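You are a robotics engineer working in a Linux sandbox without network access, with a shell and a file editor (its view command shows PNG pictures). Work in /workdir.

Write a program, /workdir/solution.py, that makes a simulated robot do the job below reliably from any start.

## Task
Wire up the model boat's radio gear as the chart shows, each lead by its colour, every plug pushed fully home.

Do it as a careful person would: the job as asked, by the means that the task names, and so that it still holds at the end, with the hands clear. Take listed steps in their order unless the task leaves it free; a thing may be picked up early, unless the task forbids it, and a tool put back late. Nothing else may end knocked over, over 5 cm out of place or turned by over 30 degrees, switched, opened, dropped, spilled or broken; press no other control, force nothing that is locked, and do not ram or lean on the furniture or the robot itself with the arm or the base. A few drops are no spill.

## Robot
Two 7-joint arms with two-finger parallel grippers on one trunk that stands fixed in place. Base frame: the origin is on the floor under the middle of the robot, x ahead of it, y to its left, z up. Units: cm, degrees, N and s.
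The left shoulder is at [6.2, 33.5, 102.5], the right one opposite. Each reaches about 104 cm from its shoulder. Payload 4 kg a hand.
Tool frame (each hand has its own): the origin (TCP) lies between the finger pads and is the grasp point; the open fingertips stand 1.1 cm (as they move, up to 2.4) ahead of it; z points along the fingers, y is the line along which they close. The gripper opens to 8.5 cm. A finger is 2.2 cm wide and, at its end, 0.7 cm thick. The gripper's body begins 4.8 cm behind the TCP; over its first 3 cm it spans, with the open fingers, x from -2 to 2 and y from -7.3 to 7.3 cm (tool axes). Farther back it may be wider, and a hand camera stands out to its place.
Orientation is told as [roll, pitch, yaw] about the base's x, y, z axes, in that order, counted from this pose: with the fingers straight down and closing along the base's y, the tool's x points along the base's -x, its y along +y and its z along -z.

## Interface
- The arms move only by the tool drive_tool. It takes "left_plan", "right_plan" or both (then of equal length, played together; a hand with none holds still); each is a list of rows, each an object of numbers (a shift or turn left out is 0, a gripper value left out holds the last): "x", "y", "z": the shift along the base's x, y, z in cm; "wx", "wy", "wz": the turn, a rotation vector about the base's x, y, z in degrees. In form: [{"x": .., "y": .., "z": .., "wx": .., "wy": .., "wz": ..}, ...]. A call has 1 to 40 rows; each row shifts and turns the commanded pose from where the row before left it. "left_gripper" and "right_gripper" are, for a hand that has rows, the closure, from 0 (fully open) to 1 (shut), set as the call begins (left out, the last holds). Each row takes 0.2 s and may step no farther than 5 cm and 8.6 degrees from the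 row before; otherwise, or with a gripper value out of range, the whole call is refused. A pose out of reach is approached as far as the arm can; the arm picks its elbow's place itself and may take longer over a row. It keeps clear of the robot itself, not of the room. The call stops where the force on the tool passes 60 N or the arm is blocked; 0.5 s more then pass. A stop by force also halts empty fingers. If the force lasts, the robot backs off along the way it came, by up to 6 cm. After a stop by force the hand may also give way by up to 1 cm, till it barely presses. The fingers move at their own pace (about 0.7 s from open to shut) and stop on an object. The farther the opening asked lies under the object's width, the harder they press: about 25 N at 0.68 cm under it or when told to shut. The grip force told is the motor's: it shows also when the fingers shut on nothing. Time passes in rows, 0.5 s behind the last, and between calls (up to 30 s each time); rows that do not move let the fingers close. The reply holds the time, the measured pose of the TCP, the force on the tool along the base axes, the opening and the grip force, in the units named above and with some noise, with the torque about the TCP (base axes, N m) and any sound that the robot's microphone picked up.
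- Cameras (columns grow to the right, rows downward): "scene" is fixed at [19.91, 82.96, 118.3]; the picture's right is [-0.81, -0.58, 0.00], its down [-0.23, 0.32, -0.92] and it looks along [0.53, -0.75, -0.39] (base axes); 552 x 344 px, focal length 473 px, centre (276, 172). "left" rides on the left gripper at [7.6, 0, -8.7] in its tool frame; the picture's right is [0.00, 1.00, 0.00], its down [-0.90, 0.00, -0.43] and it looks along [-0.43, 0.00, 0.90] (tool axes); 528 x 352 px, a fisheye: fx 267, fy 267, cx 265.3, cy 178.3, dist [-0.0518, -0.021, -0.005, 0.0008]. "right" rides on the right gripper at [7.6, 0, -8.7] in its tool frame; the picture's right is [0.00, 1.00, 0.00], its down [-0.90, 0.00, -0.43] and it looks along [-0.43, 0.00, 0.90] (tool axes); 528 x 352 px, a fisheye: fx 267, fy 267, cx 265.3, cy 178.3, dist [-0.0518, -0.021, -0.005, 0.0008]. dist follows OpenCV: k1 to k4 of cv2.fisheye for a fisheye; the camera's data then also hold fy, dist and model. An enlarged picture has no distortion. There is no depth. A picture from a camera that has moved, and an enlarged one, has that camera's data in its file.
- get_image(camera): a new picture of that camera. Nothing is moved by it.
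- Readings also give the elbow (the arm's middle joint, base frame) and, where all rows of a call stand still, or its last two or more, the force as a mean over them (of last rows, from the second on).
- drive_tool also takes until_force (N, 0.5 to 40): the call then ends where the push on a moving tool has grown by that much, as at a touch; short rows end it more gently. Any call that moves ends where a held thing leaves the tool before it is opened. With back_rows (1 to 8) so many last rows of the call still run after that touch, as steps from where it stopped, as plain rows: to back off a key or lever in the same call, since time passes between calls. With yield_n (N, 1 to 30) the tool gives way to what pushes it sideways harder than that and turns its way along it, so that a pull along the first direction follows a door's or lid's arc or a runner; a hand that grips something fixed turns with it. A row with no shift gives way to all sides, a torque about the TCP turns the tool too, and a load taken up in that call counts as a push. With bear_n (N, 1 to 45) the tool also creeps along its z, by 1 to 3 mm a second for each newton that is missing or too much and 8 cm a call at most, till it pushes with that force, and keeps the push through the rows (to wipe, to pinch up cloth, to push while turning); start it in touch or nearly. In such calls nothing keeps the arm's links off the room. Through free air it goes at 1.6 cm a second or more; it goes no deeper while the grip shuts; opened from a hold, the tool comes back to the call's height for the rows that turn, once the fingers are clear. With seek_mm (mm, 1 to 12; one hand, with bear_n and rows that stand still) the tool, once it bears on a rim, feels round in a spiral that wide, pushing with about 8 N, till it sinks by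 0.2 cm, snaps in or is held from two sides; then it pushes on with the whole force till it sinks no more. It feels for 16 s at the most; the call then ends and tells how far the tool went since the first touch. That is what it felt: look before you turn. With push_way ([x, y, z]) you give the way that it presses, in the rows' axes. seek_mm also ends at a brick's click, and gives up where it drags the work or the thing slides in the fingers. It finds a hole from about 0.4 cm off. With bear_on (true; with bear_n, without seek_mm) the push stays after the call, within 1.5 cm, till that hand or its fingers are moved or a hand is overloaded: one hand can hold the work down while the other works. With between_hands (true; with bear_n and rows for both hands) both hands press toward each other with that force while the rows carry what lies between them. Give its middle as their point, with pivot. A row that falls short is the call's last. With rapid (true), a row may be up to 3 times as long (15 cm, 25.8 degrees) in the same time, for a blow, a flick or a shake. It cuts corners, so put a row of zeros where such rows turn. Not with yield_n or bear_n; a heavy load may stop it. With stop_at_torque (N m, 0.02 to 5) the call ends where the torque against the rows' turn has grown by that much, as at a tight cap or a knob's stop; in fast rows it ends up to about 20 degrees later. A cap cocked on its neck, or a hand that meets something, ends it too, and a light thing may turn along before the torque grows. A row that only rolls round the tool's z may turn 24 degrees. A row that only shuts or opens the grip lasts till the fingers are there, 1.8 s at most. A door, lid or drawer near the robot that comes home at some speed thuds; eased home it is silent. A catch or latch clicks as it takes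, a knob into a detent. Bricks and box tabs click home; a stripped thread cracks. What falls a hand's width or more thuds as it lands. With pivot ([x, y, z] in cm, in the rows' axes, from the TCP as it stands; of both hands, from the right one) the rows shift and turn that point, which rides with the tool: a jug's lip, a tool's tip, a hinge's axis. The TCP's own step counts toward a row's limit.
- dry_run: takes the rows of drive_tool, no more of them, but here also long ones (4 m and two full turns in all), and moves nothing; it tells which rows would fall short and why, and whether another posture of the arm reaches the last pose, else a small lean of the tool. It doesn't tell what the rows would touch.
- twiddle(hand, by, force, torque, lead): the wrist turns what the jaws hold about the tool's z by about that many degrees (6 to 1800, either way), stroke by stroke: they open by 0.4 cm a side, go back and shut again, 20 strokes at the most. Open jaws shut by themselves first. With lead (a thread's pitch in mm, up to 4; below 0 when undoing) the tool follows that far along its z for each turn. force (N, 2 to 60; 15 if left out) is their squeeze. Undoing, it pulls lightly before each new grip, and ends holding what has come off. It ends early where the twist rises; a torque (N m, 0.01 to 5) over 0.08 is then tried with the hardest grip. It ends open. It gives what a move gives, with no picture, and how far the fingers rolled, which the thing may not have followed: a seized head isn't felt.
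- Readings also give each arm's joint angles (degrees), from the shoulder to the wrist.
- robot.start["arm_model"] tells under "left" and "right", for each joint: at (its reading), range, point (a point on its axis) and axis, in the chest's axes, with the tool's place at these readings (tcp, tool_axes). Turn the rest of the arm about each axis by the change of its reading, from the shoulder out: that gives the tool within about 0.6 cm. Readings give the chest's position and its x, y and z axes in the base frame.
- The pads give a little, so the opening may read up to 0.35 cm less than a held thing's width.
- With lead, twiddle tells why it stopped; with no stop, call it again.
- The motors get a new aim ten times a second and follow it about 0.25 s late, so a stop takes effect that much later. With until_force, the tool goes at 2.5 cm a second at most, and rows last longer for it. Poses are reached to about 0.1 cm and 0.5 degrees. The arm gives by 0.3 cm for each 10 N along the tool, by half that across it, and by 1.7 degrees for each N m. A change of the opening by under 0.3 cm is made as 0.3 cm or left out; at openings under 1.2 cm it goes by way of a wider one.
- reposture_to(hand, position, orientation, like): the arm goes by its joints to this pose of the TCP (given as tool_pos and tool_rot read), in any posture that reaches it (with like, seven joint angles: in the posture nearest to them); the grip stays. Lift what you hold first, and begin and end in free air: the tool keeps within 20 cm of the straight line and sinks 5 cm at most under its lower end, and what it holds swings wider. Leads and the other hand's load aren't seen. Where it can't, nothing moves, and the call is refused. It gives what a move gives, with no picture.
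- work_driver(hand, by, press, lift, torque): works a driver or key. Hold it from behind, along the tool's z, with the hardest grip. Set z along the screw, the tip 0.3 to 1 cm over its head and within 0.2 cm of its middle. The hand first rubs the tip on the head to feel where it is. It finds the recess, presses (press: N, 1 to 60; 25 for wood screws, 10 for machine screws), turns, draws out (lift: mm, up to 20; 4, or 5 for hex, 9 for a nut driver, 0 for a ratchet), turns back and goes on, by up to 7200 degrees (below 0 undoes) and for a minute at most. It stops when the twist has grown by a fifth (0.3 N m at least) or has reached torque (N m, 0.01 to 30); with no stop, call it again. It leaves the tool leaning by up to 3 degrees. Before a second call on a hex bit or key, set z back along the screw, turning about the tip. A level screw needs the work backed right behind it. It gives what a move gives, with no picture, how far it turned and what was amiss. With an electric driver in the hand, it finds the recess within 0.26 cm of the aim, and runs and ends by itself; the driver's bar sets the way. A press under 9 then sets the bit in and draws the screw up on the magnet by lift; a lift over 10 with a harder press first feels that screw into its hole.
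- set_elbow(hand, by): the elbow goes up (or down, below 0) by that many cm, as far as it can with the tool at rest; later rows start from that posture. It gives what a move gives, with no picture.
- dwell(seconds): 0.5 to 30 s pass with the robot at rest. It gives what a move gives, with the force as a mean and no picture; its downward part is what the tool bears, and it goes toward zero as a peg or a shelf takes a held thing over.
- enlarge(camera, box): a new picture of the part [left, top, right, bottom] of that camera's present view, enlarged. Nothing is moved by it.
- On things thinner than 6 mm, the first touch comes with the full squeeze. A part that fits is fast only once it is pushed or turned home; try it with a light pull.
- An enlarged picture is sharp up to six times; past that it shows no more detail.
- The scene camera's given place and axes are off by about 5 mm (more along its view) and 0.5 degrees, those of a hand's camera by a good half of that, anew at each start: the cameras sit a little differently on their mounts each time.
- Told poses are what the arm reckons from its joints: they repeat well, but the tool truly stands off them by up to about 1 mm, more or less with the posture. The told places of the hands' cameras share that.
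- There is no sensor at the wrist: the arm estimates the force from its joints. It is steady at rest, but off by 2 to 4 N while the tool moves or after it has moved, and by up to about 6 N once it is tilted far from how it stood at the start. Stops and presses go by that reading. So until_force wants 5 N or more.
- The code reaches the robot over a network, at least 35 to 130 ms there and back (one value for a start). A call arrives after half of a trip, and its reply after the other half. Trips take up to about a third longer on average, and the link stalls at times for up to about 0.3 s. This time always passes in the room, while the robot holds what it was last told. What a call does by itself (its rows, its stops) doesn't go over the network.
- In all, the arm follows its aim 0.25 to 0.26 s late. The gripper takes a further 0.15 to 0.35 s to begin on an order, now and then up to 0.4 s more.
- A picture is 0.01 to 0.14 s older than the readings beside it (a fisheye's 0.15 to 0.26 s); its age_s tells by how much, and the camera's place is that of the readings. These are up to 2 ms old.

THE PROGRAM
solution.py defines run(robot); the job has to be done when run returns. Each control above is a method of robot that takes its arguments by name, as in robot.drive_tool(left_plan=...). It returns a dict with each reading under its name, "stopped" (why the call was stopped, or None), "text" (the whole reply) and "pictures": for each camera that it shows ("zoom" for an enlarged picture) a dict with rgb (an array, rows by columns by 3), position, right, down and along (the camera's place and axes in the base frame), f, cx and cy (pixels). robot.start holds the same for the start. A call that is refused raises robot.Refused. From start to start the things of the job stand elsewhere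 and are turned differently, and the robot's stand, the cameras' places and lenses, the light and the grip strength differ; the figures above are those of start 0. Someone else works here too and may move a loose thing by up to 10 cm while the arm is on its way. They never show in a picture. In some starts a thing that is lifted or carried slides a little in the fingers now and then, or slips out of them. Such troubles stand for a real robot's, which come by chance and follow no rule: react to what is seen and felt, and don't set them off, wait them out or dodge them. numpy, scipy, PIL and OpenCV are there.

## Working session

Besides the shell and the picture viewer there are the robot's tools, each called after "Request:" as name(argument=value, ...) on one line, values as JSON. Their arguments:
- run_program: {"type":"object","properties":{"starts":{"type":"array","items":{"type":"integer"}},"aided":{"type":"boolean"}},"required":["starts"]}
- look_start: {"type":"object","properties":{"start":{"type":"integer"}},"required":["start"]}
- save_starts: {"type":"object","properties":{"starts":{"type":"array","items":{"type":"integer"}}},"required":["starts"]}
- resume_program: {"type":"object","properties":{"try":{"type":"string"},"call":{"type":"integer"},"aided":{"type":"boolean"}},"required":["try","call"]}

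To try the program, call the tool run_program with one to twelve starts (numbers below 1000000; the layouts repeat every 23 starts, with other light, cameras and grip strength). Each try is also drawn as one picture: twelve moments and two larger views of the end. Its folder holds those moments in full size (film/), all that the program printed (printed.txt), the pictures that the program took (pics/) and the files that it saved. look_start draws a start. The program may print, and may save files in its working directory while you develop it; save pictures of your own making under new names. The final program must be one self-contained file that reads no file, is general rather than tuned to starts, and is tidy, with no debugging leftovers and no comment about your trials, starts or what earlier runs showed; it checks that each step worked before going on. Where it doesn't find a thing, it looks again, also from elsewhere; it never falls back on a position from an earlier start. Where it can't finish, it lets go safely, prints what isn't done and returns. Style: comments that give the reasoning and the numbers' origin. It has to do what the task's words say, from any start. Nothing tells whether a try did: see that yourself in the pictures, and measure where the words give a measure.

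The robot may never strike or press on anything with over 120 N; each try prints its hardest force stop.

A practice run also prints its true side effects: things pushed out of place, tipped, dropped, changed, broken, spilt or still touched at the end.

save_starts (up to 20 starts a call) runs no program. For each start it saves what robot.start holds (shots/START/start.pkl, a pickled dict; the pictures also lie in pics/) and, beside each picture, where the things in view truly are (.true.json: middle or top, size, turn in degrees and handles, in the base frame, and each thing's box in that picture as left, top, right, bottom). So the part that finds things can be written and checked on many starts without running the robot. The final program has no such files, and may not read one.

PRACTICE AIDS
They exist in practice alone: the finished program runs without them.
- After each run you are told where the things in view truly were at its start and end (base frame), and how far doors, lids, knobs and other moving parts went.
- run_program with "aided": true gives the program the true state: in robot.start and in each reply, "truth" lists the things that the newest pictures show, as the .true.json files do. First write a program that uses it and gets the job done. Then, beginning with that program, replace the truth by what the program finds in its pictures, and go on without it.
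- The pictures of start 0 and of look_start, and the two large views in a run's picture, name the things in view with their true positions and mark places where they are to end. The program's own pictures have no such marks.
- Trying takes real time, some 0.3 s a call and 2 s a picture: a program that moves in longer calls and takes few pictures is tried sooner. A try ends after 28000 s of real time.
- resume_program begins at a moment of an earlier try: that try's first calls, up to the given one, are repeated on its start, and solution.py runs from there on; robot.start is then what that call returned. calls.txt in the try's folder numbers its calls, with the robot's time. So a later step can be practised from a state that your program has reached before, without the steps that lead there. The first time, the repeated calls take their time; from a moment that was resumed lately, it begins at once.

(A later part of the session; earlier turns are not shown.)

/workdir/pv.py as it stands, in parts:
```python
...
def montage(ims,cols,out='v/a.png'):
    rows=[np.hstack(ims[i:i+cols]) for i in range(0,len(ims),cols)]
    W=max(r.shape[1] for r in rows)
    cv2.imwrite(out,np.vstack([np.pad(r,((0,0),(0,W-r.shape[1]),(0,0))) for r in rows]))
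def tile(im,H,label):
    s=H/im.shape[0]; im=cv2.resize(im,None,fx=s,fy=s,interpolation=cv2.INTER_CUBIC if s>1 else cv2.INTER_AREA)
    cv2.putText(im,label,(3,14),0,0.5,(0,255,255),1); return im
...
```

```bash
cd /workdir && cat pv.py; head -5 runs/039_start122/calls.txt; awk 'NR>1' runs/039_start122/calls.txt | sed -n 560,760p | cut -c1-150 | grep -v enlarge | head -150
```

```text
import sys,re,glob,cv2,numpy as np,json
def files(run):
    moves={int(m) for m in re.findall(r'^  <(\d+)>',open(f'runs/{run}/log.txt').read(),re.M)}
    txt=open(f'runs/{run}/log.txt').read()
    moves|={int(m)-1 for m in re.findall(r'^\[(\d+)\] hang',txt,re.M)} if run.startswith('013') else set()
    fs=[f for f in sorted(glob.glob(f'runs/{run}/pics/*.png'),key=lambda f:int(f.split('/')[-1].split('_')[0])) if '/000_' not in f]
    ns=[n for n in range(1,3000) if n not in moves][:len(fs)]
    return dict(zip(ns,fs))
def pic(run,n):
    f=files(run)[n]; d=json.load(open(f[:-4]+'.json')); d['rgb']=cv2.imread(f)[:,:,::-1].copy(); return d
def montage(ims,cols,out='v/a.png'):
    rows=[np.hstack(ims[i:i+cols]) for i in range(0,len(ims),cols)]
    W=max(r.shape[1] for r in rows)
    cv2.imwrite(out,np.vstack([np.pad(r,((0,0),(0,W-r.shape[1]),(0,0))) for r in rows]))
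def tile(im,H,label):
    s=H/im.shape[0]; im=cv2.resize(im,None,fx=s,fy=s,interpolation=cv2.INTER_CUBIC if s>1 else cv2.INTER_AREA)
    cv2.putText(im,label,(3,14),0,0.5,(0,255,255),1); return im
if __name__=='__main__':
    cols,H=int(sys.argv[1]),int(sys.argv[2]); ims=[]
    for a in sys.argv[3:]:
        if '_' in a: run=a; F=files(run); continue
        n=max(k for k in F if k<=int(a))
        ims.append(tile(cv2.imread(F[n]),H,f'{run[4:]}:{n}'))
    montage(ims,cols)
1 2.2 s drive_tool
2 2.3 s get_image
3 2.4 s get_image
4 2.5 s get_image
5 5.7 s drive_tool
562 1057.5 s drive_tool
564 1067.2 s drive_tool
565 1069.8 s drive_tool
566 1073.2 s drive_tool
568 1075.3 s drive_tool
570 1077.8 s drive_tool
572 1085.9 s drive_tool
573 1088.9 s drive_tool
574 1093.1 s drive_tool
575 1094.3 s drive_tool
576 1095.7 s drive_tool
577 1098.3 s drive_tool
578 1100.9 s drive_tool
580 1103.0 s drive_tool
582 1105.3 s drive_tool
584 1113.0 s drive_tool
585 1116.8 s drive_tool
587 1118.8 s drive_tool
588 1121.6 s drive_tool
589 1123.5 s drive_tool
590 1125.8 s drive_tool
593 1127.6 s drive_tool
595 1129.4 s drive_tool
597 1131.8 s drive_tool
598 1134.8 s drive_tool
599 1135.7 s set_elbow
600 1136.9 s drive_tool
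601 1139.7 s drive_tool
602 1141.1 s drive_tool
603 1145.0 s drive_tool
604 1146.8 s drive_tool
606 1149.1 s drive_tool
608 1151.6 s drive_tool
610 1158.7 s drive_tool
612 1161.0 s drive_tool
614 1163.5 s drive_tool
616 1170.7 s drive_tool
617 1174.5 s drive_tool
619 1176.4 s drive_tool
620 1179.2 s drive_tool
621 1180.8 s drive_tool
622 1183.0 s drive_tool
625 1185.5 s drive_tool
626 1188.3 s drive_tool
627 1189.6 s set_elbow
628 1192.6 s drive_tool
629 1194.3 s drive_tool
631 1196.0 s drive_tool
632 1198.8 s drive_tool
633 1201.0 s drive_tool
634 1201.8 s drive_tool
636 1203.0 s drive_tool
637 1204.4 s drive_tool
638 1206.3 s drive_tool
639 1207.1 s drive_tool
640 1209.8 s drive_tool
641 1211.5 s drive_tool
642 1212.5 s drive_tool
643 1214.1 s drive_tool
644 1215.9 s drive_tool
645 1219.8 s drive_tool
646 1221.7 s drive_tool
648 1223.8 s drive_tool
650 1226.3 s drive_tool
652 1232.4 s drive_tool
654 1234.7 s drive_tool
656 1237.0 s drive_tool
658 1245.4 s drive_tool
659 1246.3 s set_elbow
660 1249.2 s drive_tool
661 1251.2 s drive_tool
662 1255.9 s drive_tool
663 1257.8 s drive_tool
664 1259.2 s drive_tool
665 1261.6 s drive_tool
666 1263.0 s drive_tool
667 1266.7 s drive_tool
668 1271.4 s drive_tool
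669 1276.0 s drive_tool
670 1280.7 s drive_tool
671 1285.1 s drive_tool
672 1289.7 s drive_tool
673 1294.1 s drive_tool
674 1298.8 s drive_tool
675 1299.5 s drive_tool
676 1304.2 s drive_tool
677 1305.0 s drive_tool
678 1309.7 s drive_tool
679 1314.3 s drive_tool
680 1315.3 s drive_tool
682 1317.4 s drive_tool
683 1320.2 s drive_tool
684 1321.1 s set_elbow
685 1324.0 s drive_tool
686 1325.7 s drive_tool
688 1327.3 s drive_tool
689 1330.2 s drive_tool
690 1332.4 s drive_tool
691 1333.2 s drive_tool
693 1334.4 s drive_tool
694 1335.8 s drive_tool
695 1337.9 s drive_tool
696 1338.7 s drive_tool
697 1340.5 s drive_tool
698 1341.5 s drive_tool
699 1343.1 s drive_tool
700 1345.0 s drive_tool
701 1348.9 s drive_tool
702 1351.0 s drive_tool
704 1353.1 s drive_tool
706 1355.7 s drive_tool
708 1362.3 s drive_tool
710 1364.3 s drive_tool
712 1366.7 s drive_tool
714 1376.8 s drive_tool
715 1380.6 s drive_tool
716 1384.8 s drive_tool
717 1386.0 s drive_tool
718 1390.6 s drive_tool
719 1393.0 s drive_tool
720 1394.4 s drive_tool
721 1397.0 s drive_tool
722 1399.2 s drive_tool
724 1401.6 s drive_tool
726 1404.1 s drive_tool
728 1411.5 s drive_tool
729 1413.3 s drive_tool
730 1417.1 s drive_tool
732 1419.1 s drive_tool
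733 1421.9 s drive_tool
734 1423.8 s drive_tool
735 1426.0 s drive_tool
738 1428.4 s drive_tool
739 1433.2 s drive_tool
740 1434.5 s drive_tool
741 1435.4 s set_elbow
742 1438.4 s drive_tool
743 1440.3 s drive_tool
745 1441.9 s drive_tool
746 1444.7 s drive_tool
747 1446.8 s drive_tool
748 1447.5 s drive_tool
750 1448.8 s drive_tool
751 1450.2 s drive_tool
752 1452.6 s drive_tool
753 1453.4 s drive_tool
754 1455.2 s drive_tool
755 1456.2 s drive_tool
756 1457.8 s drive_tool
757 1459.7 s drive_tool
```

```bash
cd /workdir && cat > v/pf.py <<'EOF'
"""python3 v/pf.py cols H RUN n...: pictures of a final-build run by call number"""
import sys,glob,cv2,numpy as np
sys.path.insert(0,'.')
from pv import montage,tile
def files(run):
    calls=[l.split() for l in open(f'runs/{run}/calls.txt')]
    ns=[int(c[0]) for c in calls if c[-1] in('enlarge','get_image')]
    fs=[f for f in sorted(glob.glob(f'runs/{run}/pics/*.png'),key=lambda f:int(f.split('/')[-1].split('_')[0])) if '/000_' not in f]
    return dict(zip(ns,fs))
if __name__=='__main__':
    cols,H,run=int(sys.argv[1]),int(sys.argv[2]),sys.argv[3]; F=files(run); ims=[]
    for a in sys.argv[4:]:
        if '-' in a:
            lo,hi=map(int,a.split('-')); ns=[k for k in F if lo<=k<=hi]
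        else: ns=[max(k for k in F if k<=int(a))]
        for n in ns:
            im=tile(cv2.imread(F[n]),H,str(n)); W=int(H*1.2)
            if im.shape[1]>W: im=cv2.resize(im,(W,int(H*W/im.shape[1])))
            ims.append(np.pad(im,((0,H-im.shape[0]),(0,W-im.shape[1]),(0,0))))
    montage(ims,cols)
EOF
python3 v/pf.py 6 210 039_start122 606-726; cat src/e_plan.py
```

```text
# ---------------------------------------------------------------- planning

def hand_points(gap):
    """Points all over the hand, too close for the aerial to pass between, in the tool frame."""
    points = []
    for z in np.arange(FINGERTIP, -8.0, -0.7):
        width = np.interp(z, [-6.7, -2.0, 0.0, 1.4, FINGERTIP], [7.2, gap / 2 + 3.6, gap / 2 + 1.4, gap / 2 + 1.1, gap / 2 + 0.7])
        half = PAD_HALF if z > -1.4 else 2.0
        inner = gap / 2 if z > -4.8 else 0.4
        points += [(x, sign * y, z) for x in np.linspace(-half, half, int(2.5 * half) + 1) for sign in (-1, 1)
                   for y in np.linspace(inner, width, int(1.2 * (width - inner)) + 2)]
    points += [(*(4.0 * heading(a)[:2]), z) for a in np.arange(0.0, 360, 24) for z in np.arange(-8.0, -32, -2)]
    for x, z in (((6, 9.4), (-8.2, -11.6)), ((3.5, 7.3), (-14, -17)), ((-6, -3), (-8.3, -12))):  # camera and housings
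        points += [(a, b, c) for a in np.linspace(*x, 3) for b in (-2.2, -1.1, 0, 1.1, 2.2) for c in np.linspace(*z, 3)]
    return np.array(points)


OPEN_HAND, SHUT_HAND = hand_points(APPROACH_GAP), hand_points(2 * BARREL_RADIUS)


class Hold:
    """A plug in the tool frame: the middle of its barrel, and its tilt.

    At tilt 0 the plug lies square to the fingers; above 0 they lean toward the pin.
    """

    def __init__(self, at, tilt):
        self.at, self.tilt = np.array(at, float), tilt
        self.pin = np.array([-np.cos(np.radians(tilt)), 0.0, np.sin(np.radians(tilt))])
        self.ahead = self.at[0] / self.pin[0]  # of the pads' middle, about which the plug can swivel
        self.pivot = self.at - self.ahead * self.pin

    @staticmethod
    def of(plug, pose):
        """The hold that closing the jaws in this pose gives: they centre and align the plug."""
        return Hold((plug.at - pose[0]) @ tool_axes(*pose[1:]) * [1, 0, 1], plug.pitch - pose[2])

    def swivelled(self, tilt):
        return Hold(self.pivot + self.ahead * Hold(self.at, tilt).pin, tilt)

    def lowered(self, by, pose):
        """The hold that looks the same to the camera, but has the plug lower by this much in this pose."""
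        sight = self.at + BARREL_HALF * self.pin - CAMERA_AT
        return Hold(self.at - by * sight / (tool_axes(*pose[1:]) @ sight)[2], self.tilt)

    def pose(self, at, yaw, pitch):
        """The hand's pose that has the plug's middle at `at`."""
        return at - tool_axes(yaw, pitch - self.tilt) @ self.at, yaw, pitch - self.tilt

    def tip(self, colour, pose):
        """Where the pin's tip is with the hand in this pose."""
        return pose[0] + tool_axes(*pose[1:]) @ (self.at + (BARREL_HALF + PIN_LENGTH[colour in POWER_LEADS]) * self.pin)

    def on_tip(self, colour, tip, yaw, lean):
        """The hand's pose that has the pin's tip at `tip`."""
        return tip - self.tip(colour, (0.0, yaw, lean)), yaw, lean

    def is_firm(self):
        """Enough barrel is in the pads, and enough stands out for them to stay clear of the module."""
        free = BARREL_HALF - (np.array([-PAD_HALF, 0, FINGERTIP]) - self.at) @ self.pin
        return 0.05 < free < 1.4 and self.pivot[2] < FINGERTIP + 0.05


class Planner:
    """Chooses grasps, places to swivel a plug or lay it down, and the way to hold it over a socket."""

    def __init__(self, arms, board, filled):
        self.arms, self.board, self.filled = arms, board, filled
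        self.loose = []  # the plugs last seen lying about

    def boxes(self, but=None):
        """All plugs except `but`, as boxes like the fixtures."""
        boxes = [(-0.65, 0.65, y - 0.65, y + 0.65, top + BARREL_HALF + RELIEF_END) for y, top in map(SOCKETS.get, self.filled)]
        return boxes + [(x - 0.55, x + 0.55, y - 0.55, y + 0.55, z + BARREL_RADIUS) for plug in self.loose
                        if but is None or np.linalg.norm(plug.at - but.at) > 1.0
                        for t in (-0.8, 0, 0.8) for x, y, z in [self.board.to_board(plug.at + t * plug.pin)]]

    def room(self, pose, but=None, points=OPEN_HAND):
        """The least distance of the hand from anything but the table, on its last 5 cm to this pose."""
        axes = tool_axes(*pose[1:])
        points = np.concatenate([pose[0] + 0.2 * UP + points @ axes.T - by * axes[:, 2] for by in (0.0, 2.3, 5.0)])
        low = points[:, 2] < self.board.table + 12  # higher up there is only the chart
        return min(self.board.clearance(points[low], self.boxes(but)).min(initial=9.0), self.board.off_chart(points).min())

    def hold(self, plug, tilt, aside=0.0, deepest=DEEPEST):
        """The deepest hold at this tilt that what the plug lies on allows."""
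        lean = np.radians(plug.pitch - tilt)
        height = plug.at[2] + 0.4 * np.sin(np.radians(plug.pitch)) - self.board.floor(plug.at) - 0.04
        beyond = np.clip((height - PAD_HALF * abs(np.sin(lean))) / max(np.cos(lean), 0.3), 0.0, deepest)
        behind = 0.3 + 0.26 * beyond  # at the best tilt that leaves 0.55 cm of the barrel free below the pads
        return Hold(np.array([0.0, aside, FINGERTIP - beyond]) + behind * Hold(np.zeros(3), tilt).pin, tilt)

    def grasp(self, hand, plug, hold):
        """The hand's pose for this hold, with the yaw inside the last joint's range."""
        outward = self.arms.outward(hand, plug.at)
        return hold.pose(plug.at, outward + np.clip(wrap(plug.yaw - outward), -YAW_RANGE, YAW_RANGE), plug.pitch)

    def reaches(self, hand, pose):
        return abs(pose[2]) < 55 and ARM_FOLDED < self.arms.stretch(hand, pose) < ARM_LENGTH - 0.2

    def best_hold(self, hand, plug, costs=TILT_COST, asides=(0.0, -0.45, 0.45, -0.85, 0.85, -1.25, 1.25), deepest=DEEPEST):
        """The cheapest hold that the hand can take, and its cost; no hold if there is none.

        Next to an obstacle the plug is taken off the middle of the jaws.  More than 0.45 cm off, a
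        finger has to come down beside it first and then shove it over.
        """
        best = np.inf, None
        for cost, tilt, aside in sorted((cost + 9 * aside ** 2, tilt, aside) for tilt, cost in costs.items() for aside in asides):
            if cost >= best[0]:
                break
            hold = self.hold(plug, tilt, aside, deepest)
            pose = self.grasp(hand, plug, hold)
            if self.reaches(hand, pose):
                room = self.room(pose, plug)
                if abs(aside) > 0.5 and room > 0.15:
                    beside = self.grasp(hand, plug, self.hold(plug, tilt, np.sign(aside) * 0.45))
                    room = min(room, self.room(raised(beside, 1.2), plug))
                cost += 16 * max(0.0, 0.55 - room)
                if room > 0.15 and cost < best[0]:
                    best = cost, hold
        return best

    def wall(self, hand, colour, hold, near, anchor):
        """Where on a module's back face to swivel a plug: the place for its pin's tip, the hand's yaw and its lean.

        The steeper the plug stands, the better the wall's push turns it: under 31 degrees it would rather slide.
        But the more the hand leans, the nearer it comes to the plugs that are already in.
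        The place is to be near `near` along the board, and within the cord's reach of `anchor`, if there is one.
        Returns None if there is no such place.
        """
        places = []
        for middle, half, top, _ in MODULES:
            for y in np.arange(middle - half + 0.9, middle + half - 0.8, 0.7):
                tip = self.board.to_base([MODULE_X[1], y, top - 1.0])
                in_reach = abs(y - near) < SLACK_REACH + 3 and (anchor is None or np.linalg.norm(tip - anchor) < SLACK_REACH)
                if in_reach and self.board.clearance(tip + 1.6 * self.board.axes[:, 0]) > 1.0:
                    easy_yaw = 0.6 * self.arms.outward(hand, tip)
                    places += [(abs(y - near) + 0.1 * abs(yaw - easy_yaw) + 0.04 * (lean + hold.tilt - 46) ** 2,
                                tip, self.board.yaw + yaw, lean)
                               for yaw in (-18, 0, 18) for lean in (40, 46, 52, 58) if lean + hold.tilt > 31]
        best = np.inf, None
        for cost, tip, yaw, lean in sorted(places, key=lambda place: place[0]):
            if cost >= best[0]:
                break
            first = hold.on_tip(colour, tip + 1.2 * heading(yaw), yaw, lean)
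            last = hold.swivelled(BEST_TILT + 6).on_tip(colour, tip, yaw, lean)
            if ARM_FOLDED + 1 < self.arms.stretch(hand, raised(last, 3.0)) and self.arms.stretch(hand, first) < ARM_LENGTH - 1:
                room = min(self.room(raised(pose, -0.2), points=SHUT_HAND) for pose in (first, last))
                cost += 14 * max(0.0, 0.7 - room)
                if room > 0.15 and cost < best[0]:
                    best = cost, (tip, yaw, lean)
        return best[1]

    def under_loop(self, y, margin=0.0):
        """Is this place along the board between the two ends of a wired lead?"""
        spans = [[SOCKETS[s][0] for s in pair] for pair in CHART.values() if self.filled.issuperset(pair)]
        return any(min(span) - margin < y < max(span) + margin for span in spans)

    def past_loops(self, pose):
        """How far behind a grasp the fingers have to come down, so as not to catch a wired lead's loop."""
        x, y, _ = self.board.to_board(fingertips(pose))
        return max(0.0, LOOP_REACH + 2 - x) if x > BOARD_BACK and self.under_loop(y, 5.0) else 0.0

    def stays_clear(self, plug, socket, margin=0.0):
        """Will this plug stay off the board's edge when its mate goes into that socket?"""
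        x, y, _ = self.board.to_board(plug.at)
        return x > CLEAR_BEHIND + margin and np.hypot(x, y - SOCKETS[socket][0]) > CLEAR_REACH + margin

    def open_place(self, plug, anchor, cords, fits):
        """The plug as it should be laid down: on bare table, easy to take, and where its cord leaves it in peace.

        `anchor` is the tail of its plugged-in mate, if any; `fits` tells whether a place will do otherwise.
        """
        y = self.board.to_board(plug.at if anchor is None else anchor)[1]
        # `cords` leaves out this lead, so the first stretch of the mate's cord counts with the plugs.
        others = [p.at - behind * p.pin for p in self.loose if np.linalg.norm(p.at - plug.at) > 1.0
                  for behind in ((0, 4, 8) if p.colour == plug.colour else (0,))]
        places = lattice(np.arange(14.5, 21, 1.0), np.clip(y + np.arange(-18.0, 19, 1.5), -44, 46), BARREL_RADIUS)
        options = []
        for at in self.board.to_base(places):
            natural = plug.yaw if anchor is None else bearing(anchor - at)
            for turn in (-30, 0, 30):
                laid = Plug(plug.colour, [*at, natural + turn, 0.0])
                moved = np.linalg.norm(at - plug.at)
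                pull = 0.0 if anchor is None else abs(np.linalg.norm((anchor - at)[:2]) - SLACK_REACH)
                crowd = max([0.0] + [4.5 - np.linalg.norm(other - at) for other in others])
                taking = min([40] + [TILT_COST[tilt] for tilt in (14, 0, -8, -15) for hand in HANDS
                                     if self.reaches(hand, self.grasp(hand, laid, self.hold(laid, tilt + 3)))])
                # With neither end plugged in, a lead that is laid across another would be dragged along with that.
                crosses = anchor is None and cords.query(np.linspace(plug.at, at - 6 * laid.pin, 40)[:, :2])[0].min() < 0.3
                options.append((0.4 * moved + 4 * max(0.0, 3 - moved) + 1.5 * pull + 4 * crowd + taking + 0.06 * abs(turn)
                                + 30 * clutter(laid, cords, True) + 8 * crosses, laid))
        for _, laid in sorted(options, key=lambda option: option[0]):
            if fits(laid) and any(self.best_hold(hand, laid, asides=(0.0,))[0] < 12 for hand in HANDS):
                return laid
        raise Setback(f"there is no free place for the {plug.colour} plug")

    def socket_yaw(self, hand, socket, hold):
        """From which side to hold the plug over a socket: clear of its neighbours, the elbow not folded up."""
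        top = self.board.socket(socket)

        def cost(yaw):
            seated = hold.pose(top + BARREL_HALF * UP, yaw, 90.0)
            folded = max(0.0, ARM_FOLDED + 2.5 - self.arms.stretch(hand, raised(seated, 7.0)))
            x, y, _ = self.board.to_board(seated[0] + OPEN_HAND @ tool_axes(*seated[1:]).T).T
            beside = min([9.0] + [np.hypot(x, y - SOCKETS[s][0]).min() - BARREL_RADIUS for s in self.filled if s != socket])
            return 10 * folded + 60 * max(0.0, 0.7 - beside) + 0.2 * abs(yaw - 0.6 * self.arms.outward(hand, top))

        return min(self.board.yaw + np.arange(-28.0, 29.0, 4.0), key=cost)


def clutter(plug, cords, with_middle=False):
    """Share of the patches where the fingertips come down (and where the plug is to lie) that a cord crosses."""
    offsets = lattice([-0.6, 0.35, 1.3], [-1.9, -1.3, 1.3, 1.9])
    if with_middle:
        offsets = np.r_[offsets, lattice(np.linspace(-2.4, 2.0, 6), [0.0])]
    spots = plug.at + offsets[:, :1] * heading(plug.yaw) + offsets[:, 1:] * heading(plug.yaw + 90)
    return np.mean(cords.query(spots[:, :2])[0] < 0.33)
```

View /workdir/v/a.png

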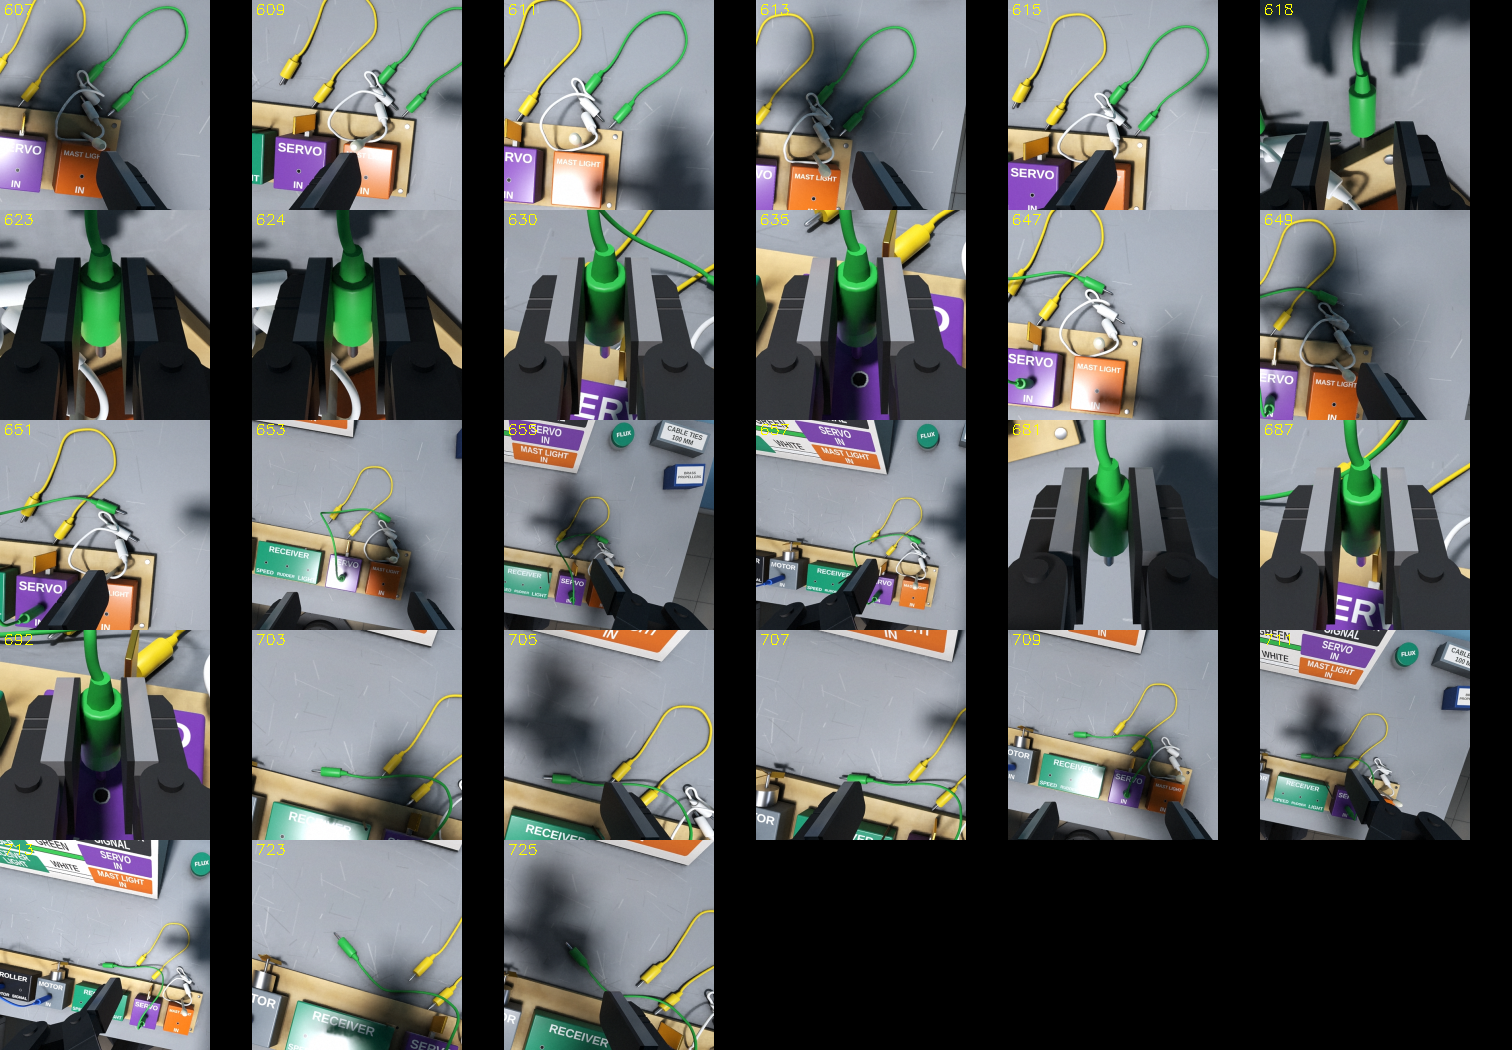

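```bash
cd /workdir && python3 v/pf.py 7 180 039_start122 395-600
```

```text
(no output)
```

View /workdir/v/a.png

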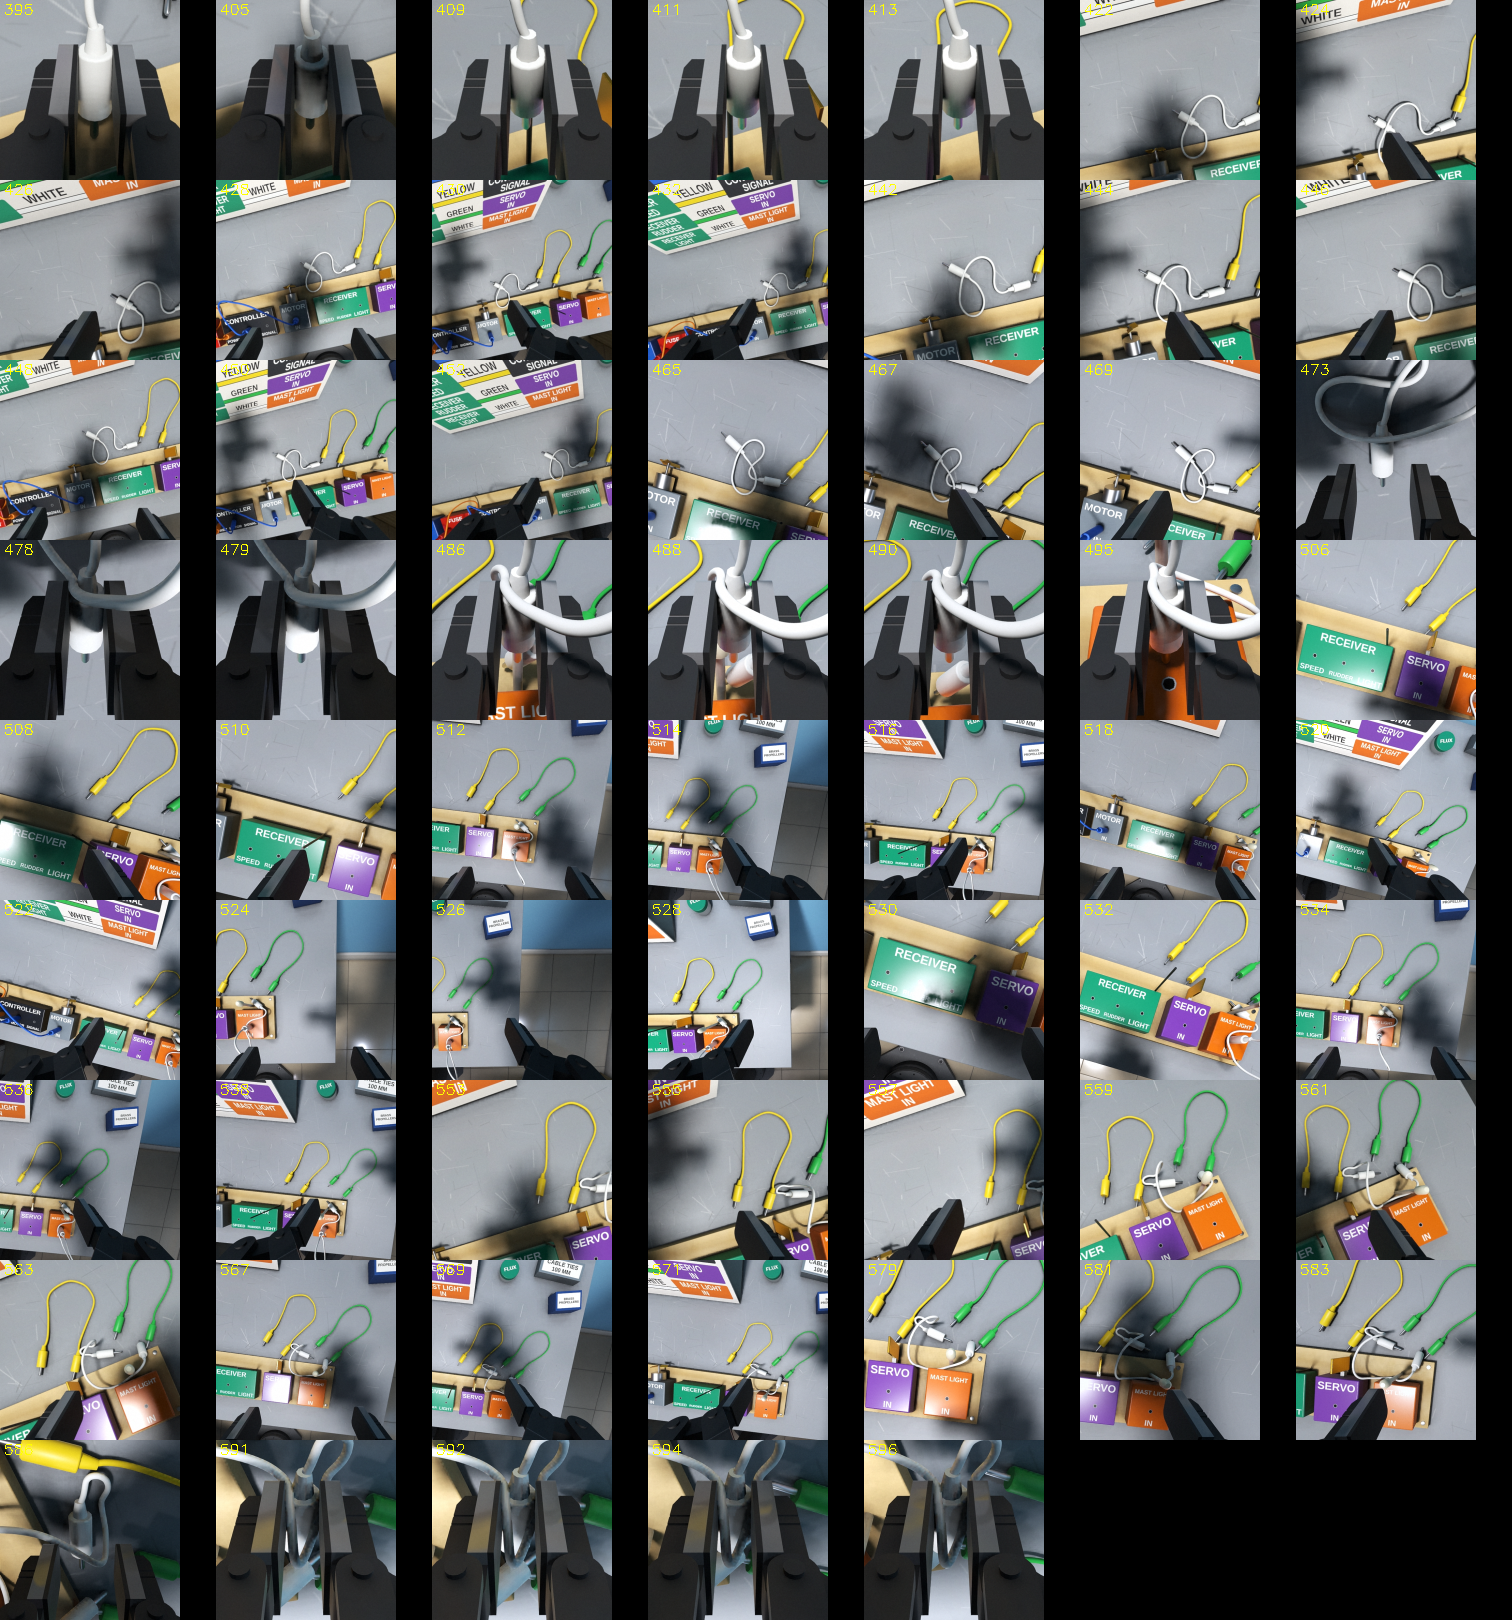

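```bash
cd /workdir && python3 v/pf.py 4 330 039_start122 345-424; sed -n 340,425p runs/039_start122/calls.txt | awk '{printf "%s:%s:%s ", $1,$2,$4}'; grep -n "TILT\|HOLD_\|DEEPEST\|FINGERTIP =" src/a_head.py
```

```text
340:631.9:enlarge 341:633.5:drive_tool 342:633.5:enlarge 343:635.2:drive_tool 344:635.3:enlarge 345:637.5:drive_tool 346:642.2:drive_tool 347:643.8:drive_tool 348:644.7:set_elbow 349:647.7:drive_tool 350:649.3:drive_tool 351:649.4:enlarge 352:651.0:drive_tool 353:653.8:drive_tool 354:655.9:drive_tool 355:656.7:drive_tool 356:656.8:enlarge 357:657.9:drive_tool 358:659.3:drive_tool 359:661.2:drive_tool 360:662.0:drive_tool 361:663.8:drive_tool 362:665.0:drive_tool 363:666.6:drive_tool 364:668.4:drive_tool 365:672.7:drive_tool 366:676.5:drive_tool 367:676.6:enlarge 368:678.8:drive_tool 369:678.9:enlarge 370:681.3:drive_tool 371:681.4:enlarge 372:686.6:drive_tool 373:690.4:drive_tool 374:690.5:enlarge 375:692.4:drive_tool 376:695.2:drive_tool 377:696.8:drive_tool 378:699.0:drive_tool 379:699.1:enlarge 380:699.2:enlarge 381:701.5:drive_tool 382:703.5:drive_tool 383:704.4:set_elbow 384:707.6:drive_tool 385:709.0:drive_tool 386:713.7:drive_tool 387:714.5:drive_tool 388:715.7:drive_tool 389:716.9:drive_tool 390:718.0:drive_tool 391:719.2:drive_tool 392:720.4:drive_tool 393:721.6:drive_tool 394:723.2:drive_tool 395:723.3:enlarge 396:725.3:drive_tool 397:726.8:drive_tool 398:731.5:drive_tool 399:732.2:drive_tool 400:733.5:drive_tool 401:734.7:drive_tool 402:735.9:drive_tool 403:737.1:drive_tool 404:738.7:drive_tool 405:738.8:enlarge 406:740.8:drive_tool 407:742.4:drive_tool 408:744.2:drive_tool 409:744.3:enlarge 410:745.9:drive_tool 411:746.0:enlarge 412:747.8:drive_tool 413:747.8:enlarge 414:751.9:drive_tool 415:756.3:drive_tool 416:760.1:drive_tool 417:763.9:drive_tool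 418:764.7:drive_tool 419:765.9:drive_tool 420:768.7:drive_tool 421:770.7:drive_tool 422:770.8:enlarge 423:773.0:drive_tool 424:773.1:enlarge 425:775.5:drive_tool 60:HOLD_SEEN, HOLD_CLEAR = 0.38, 0.5  # scores of a plug in the fingers: the least, and one with no cord across its pin
110:DEEPEST = 0.8        # the fingertips go no farther than this past a plug's axis
116:LEAST_TILT, GOOD_TILT, BEST_TILT, MOST_TILT = -16.0, 6.0, 15.0, 33.0
118:TILT_COST = {14: 0, 10: 0.5, 18: 1, 22: 3, 4: 5, 0: 5, -4: 5.5, -8: 6, -12: 7, -15: 8,
```

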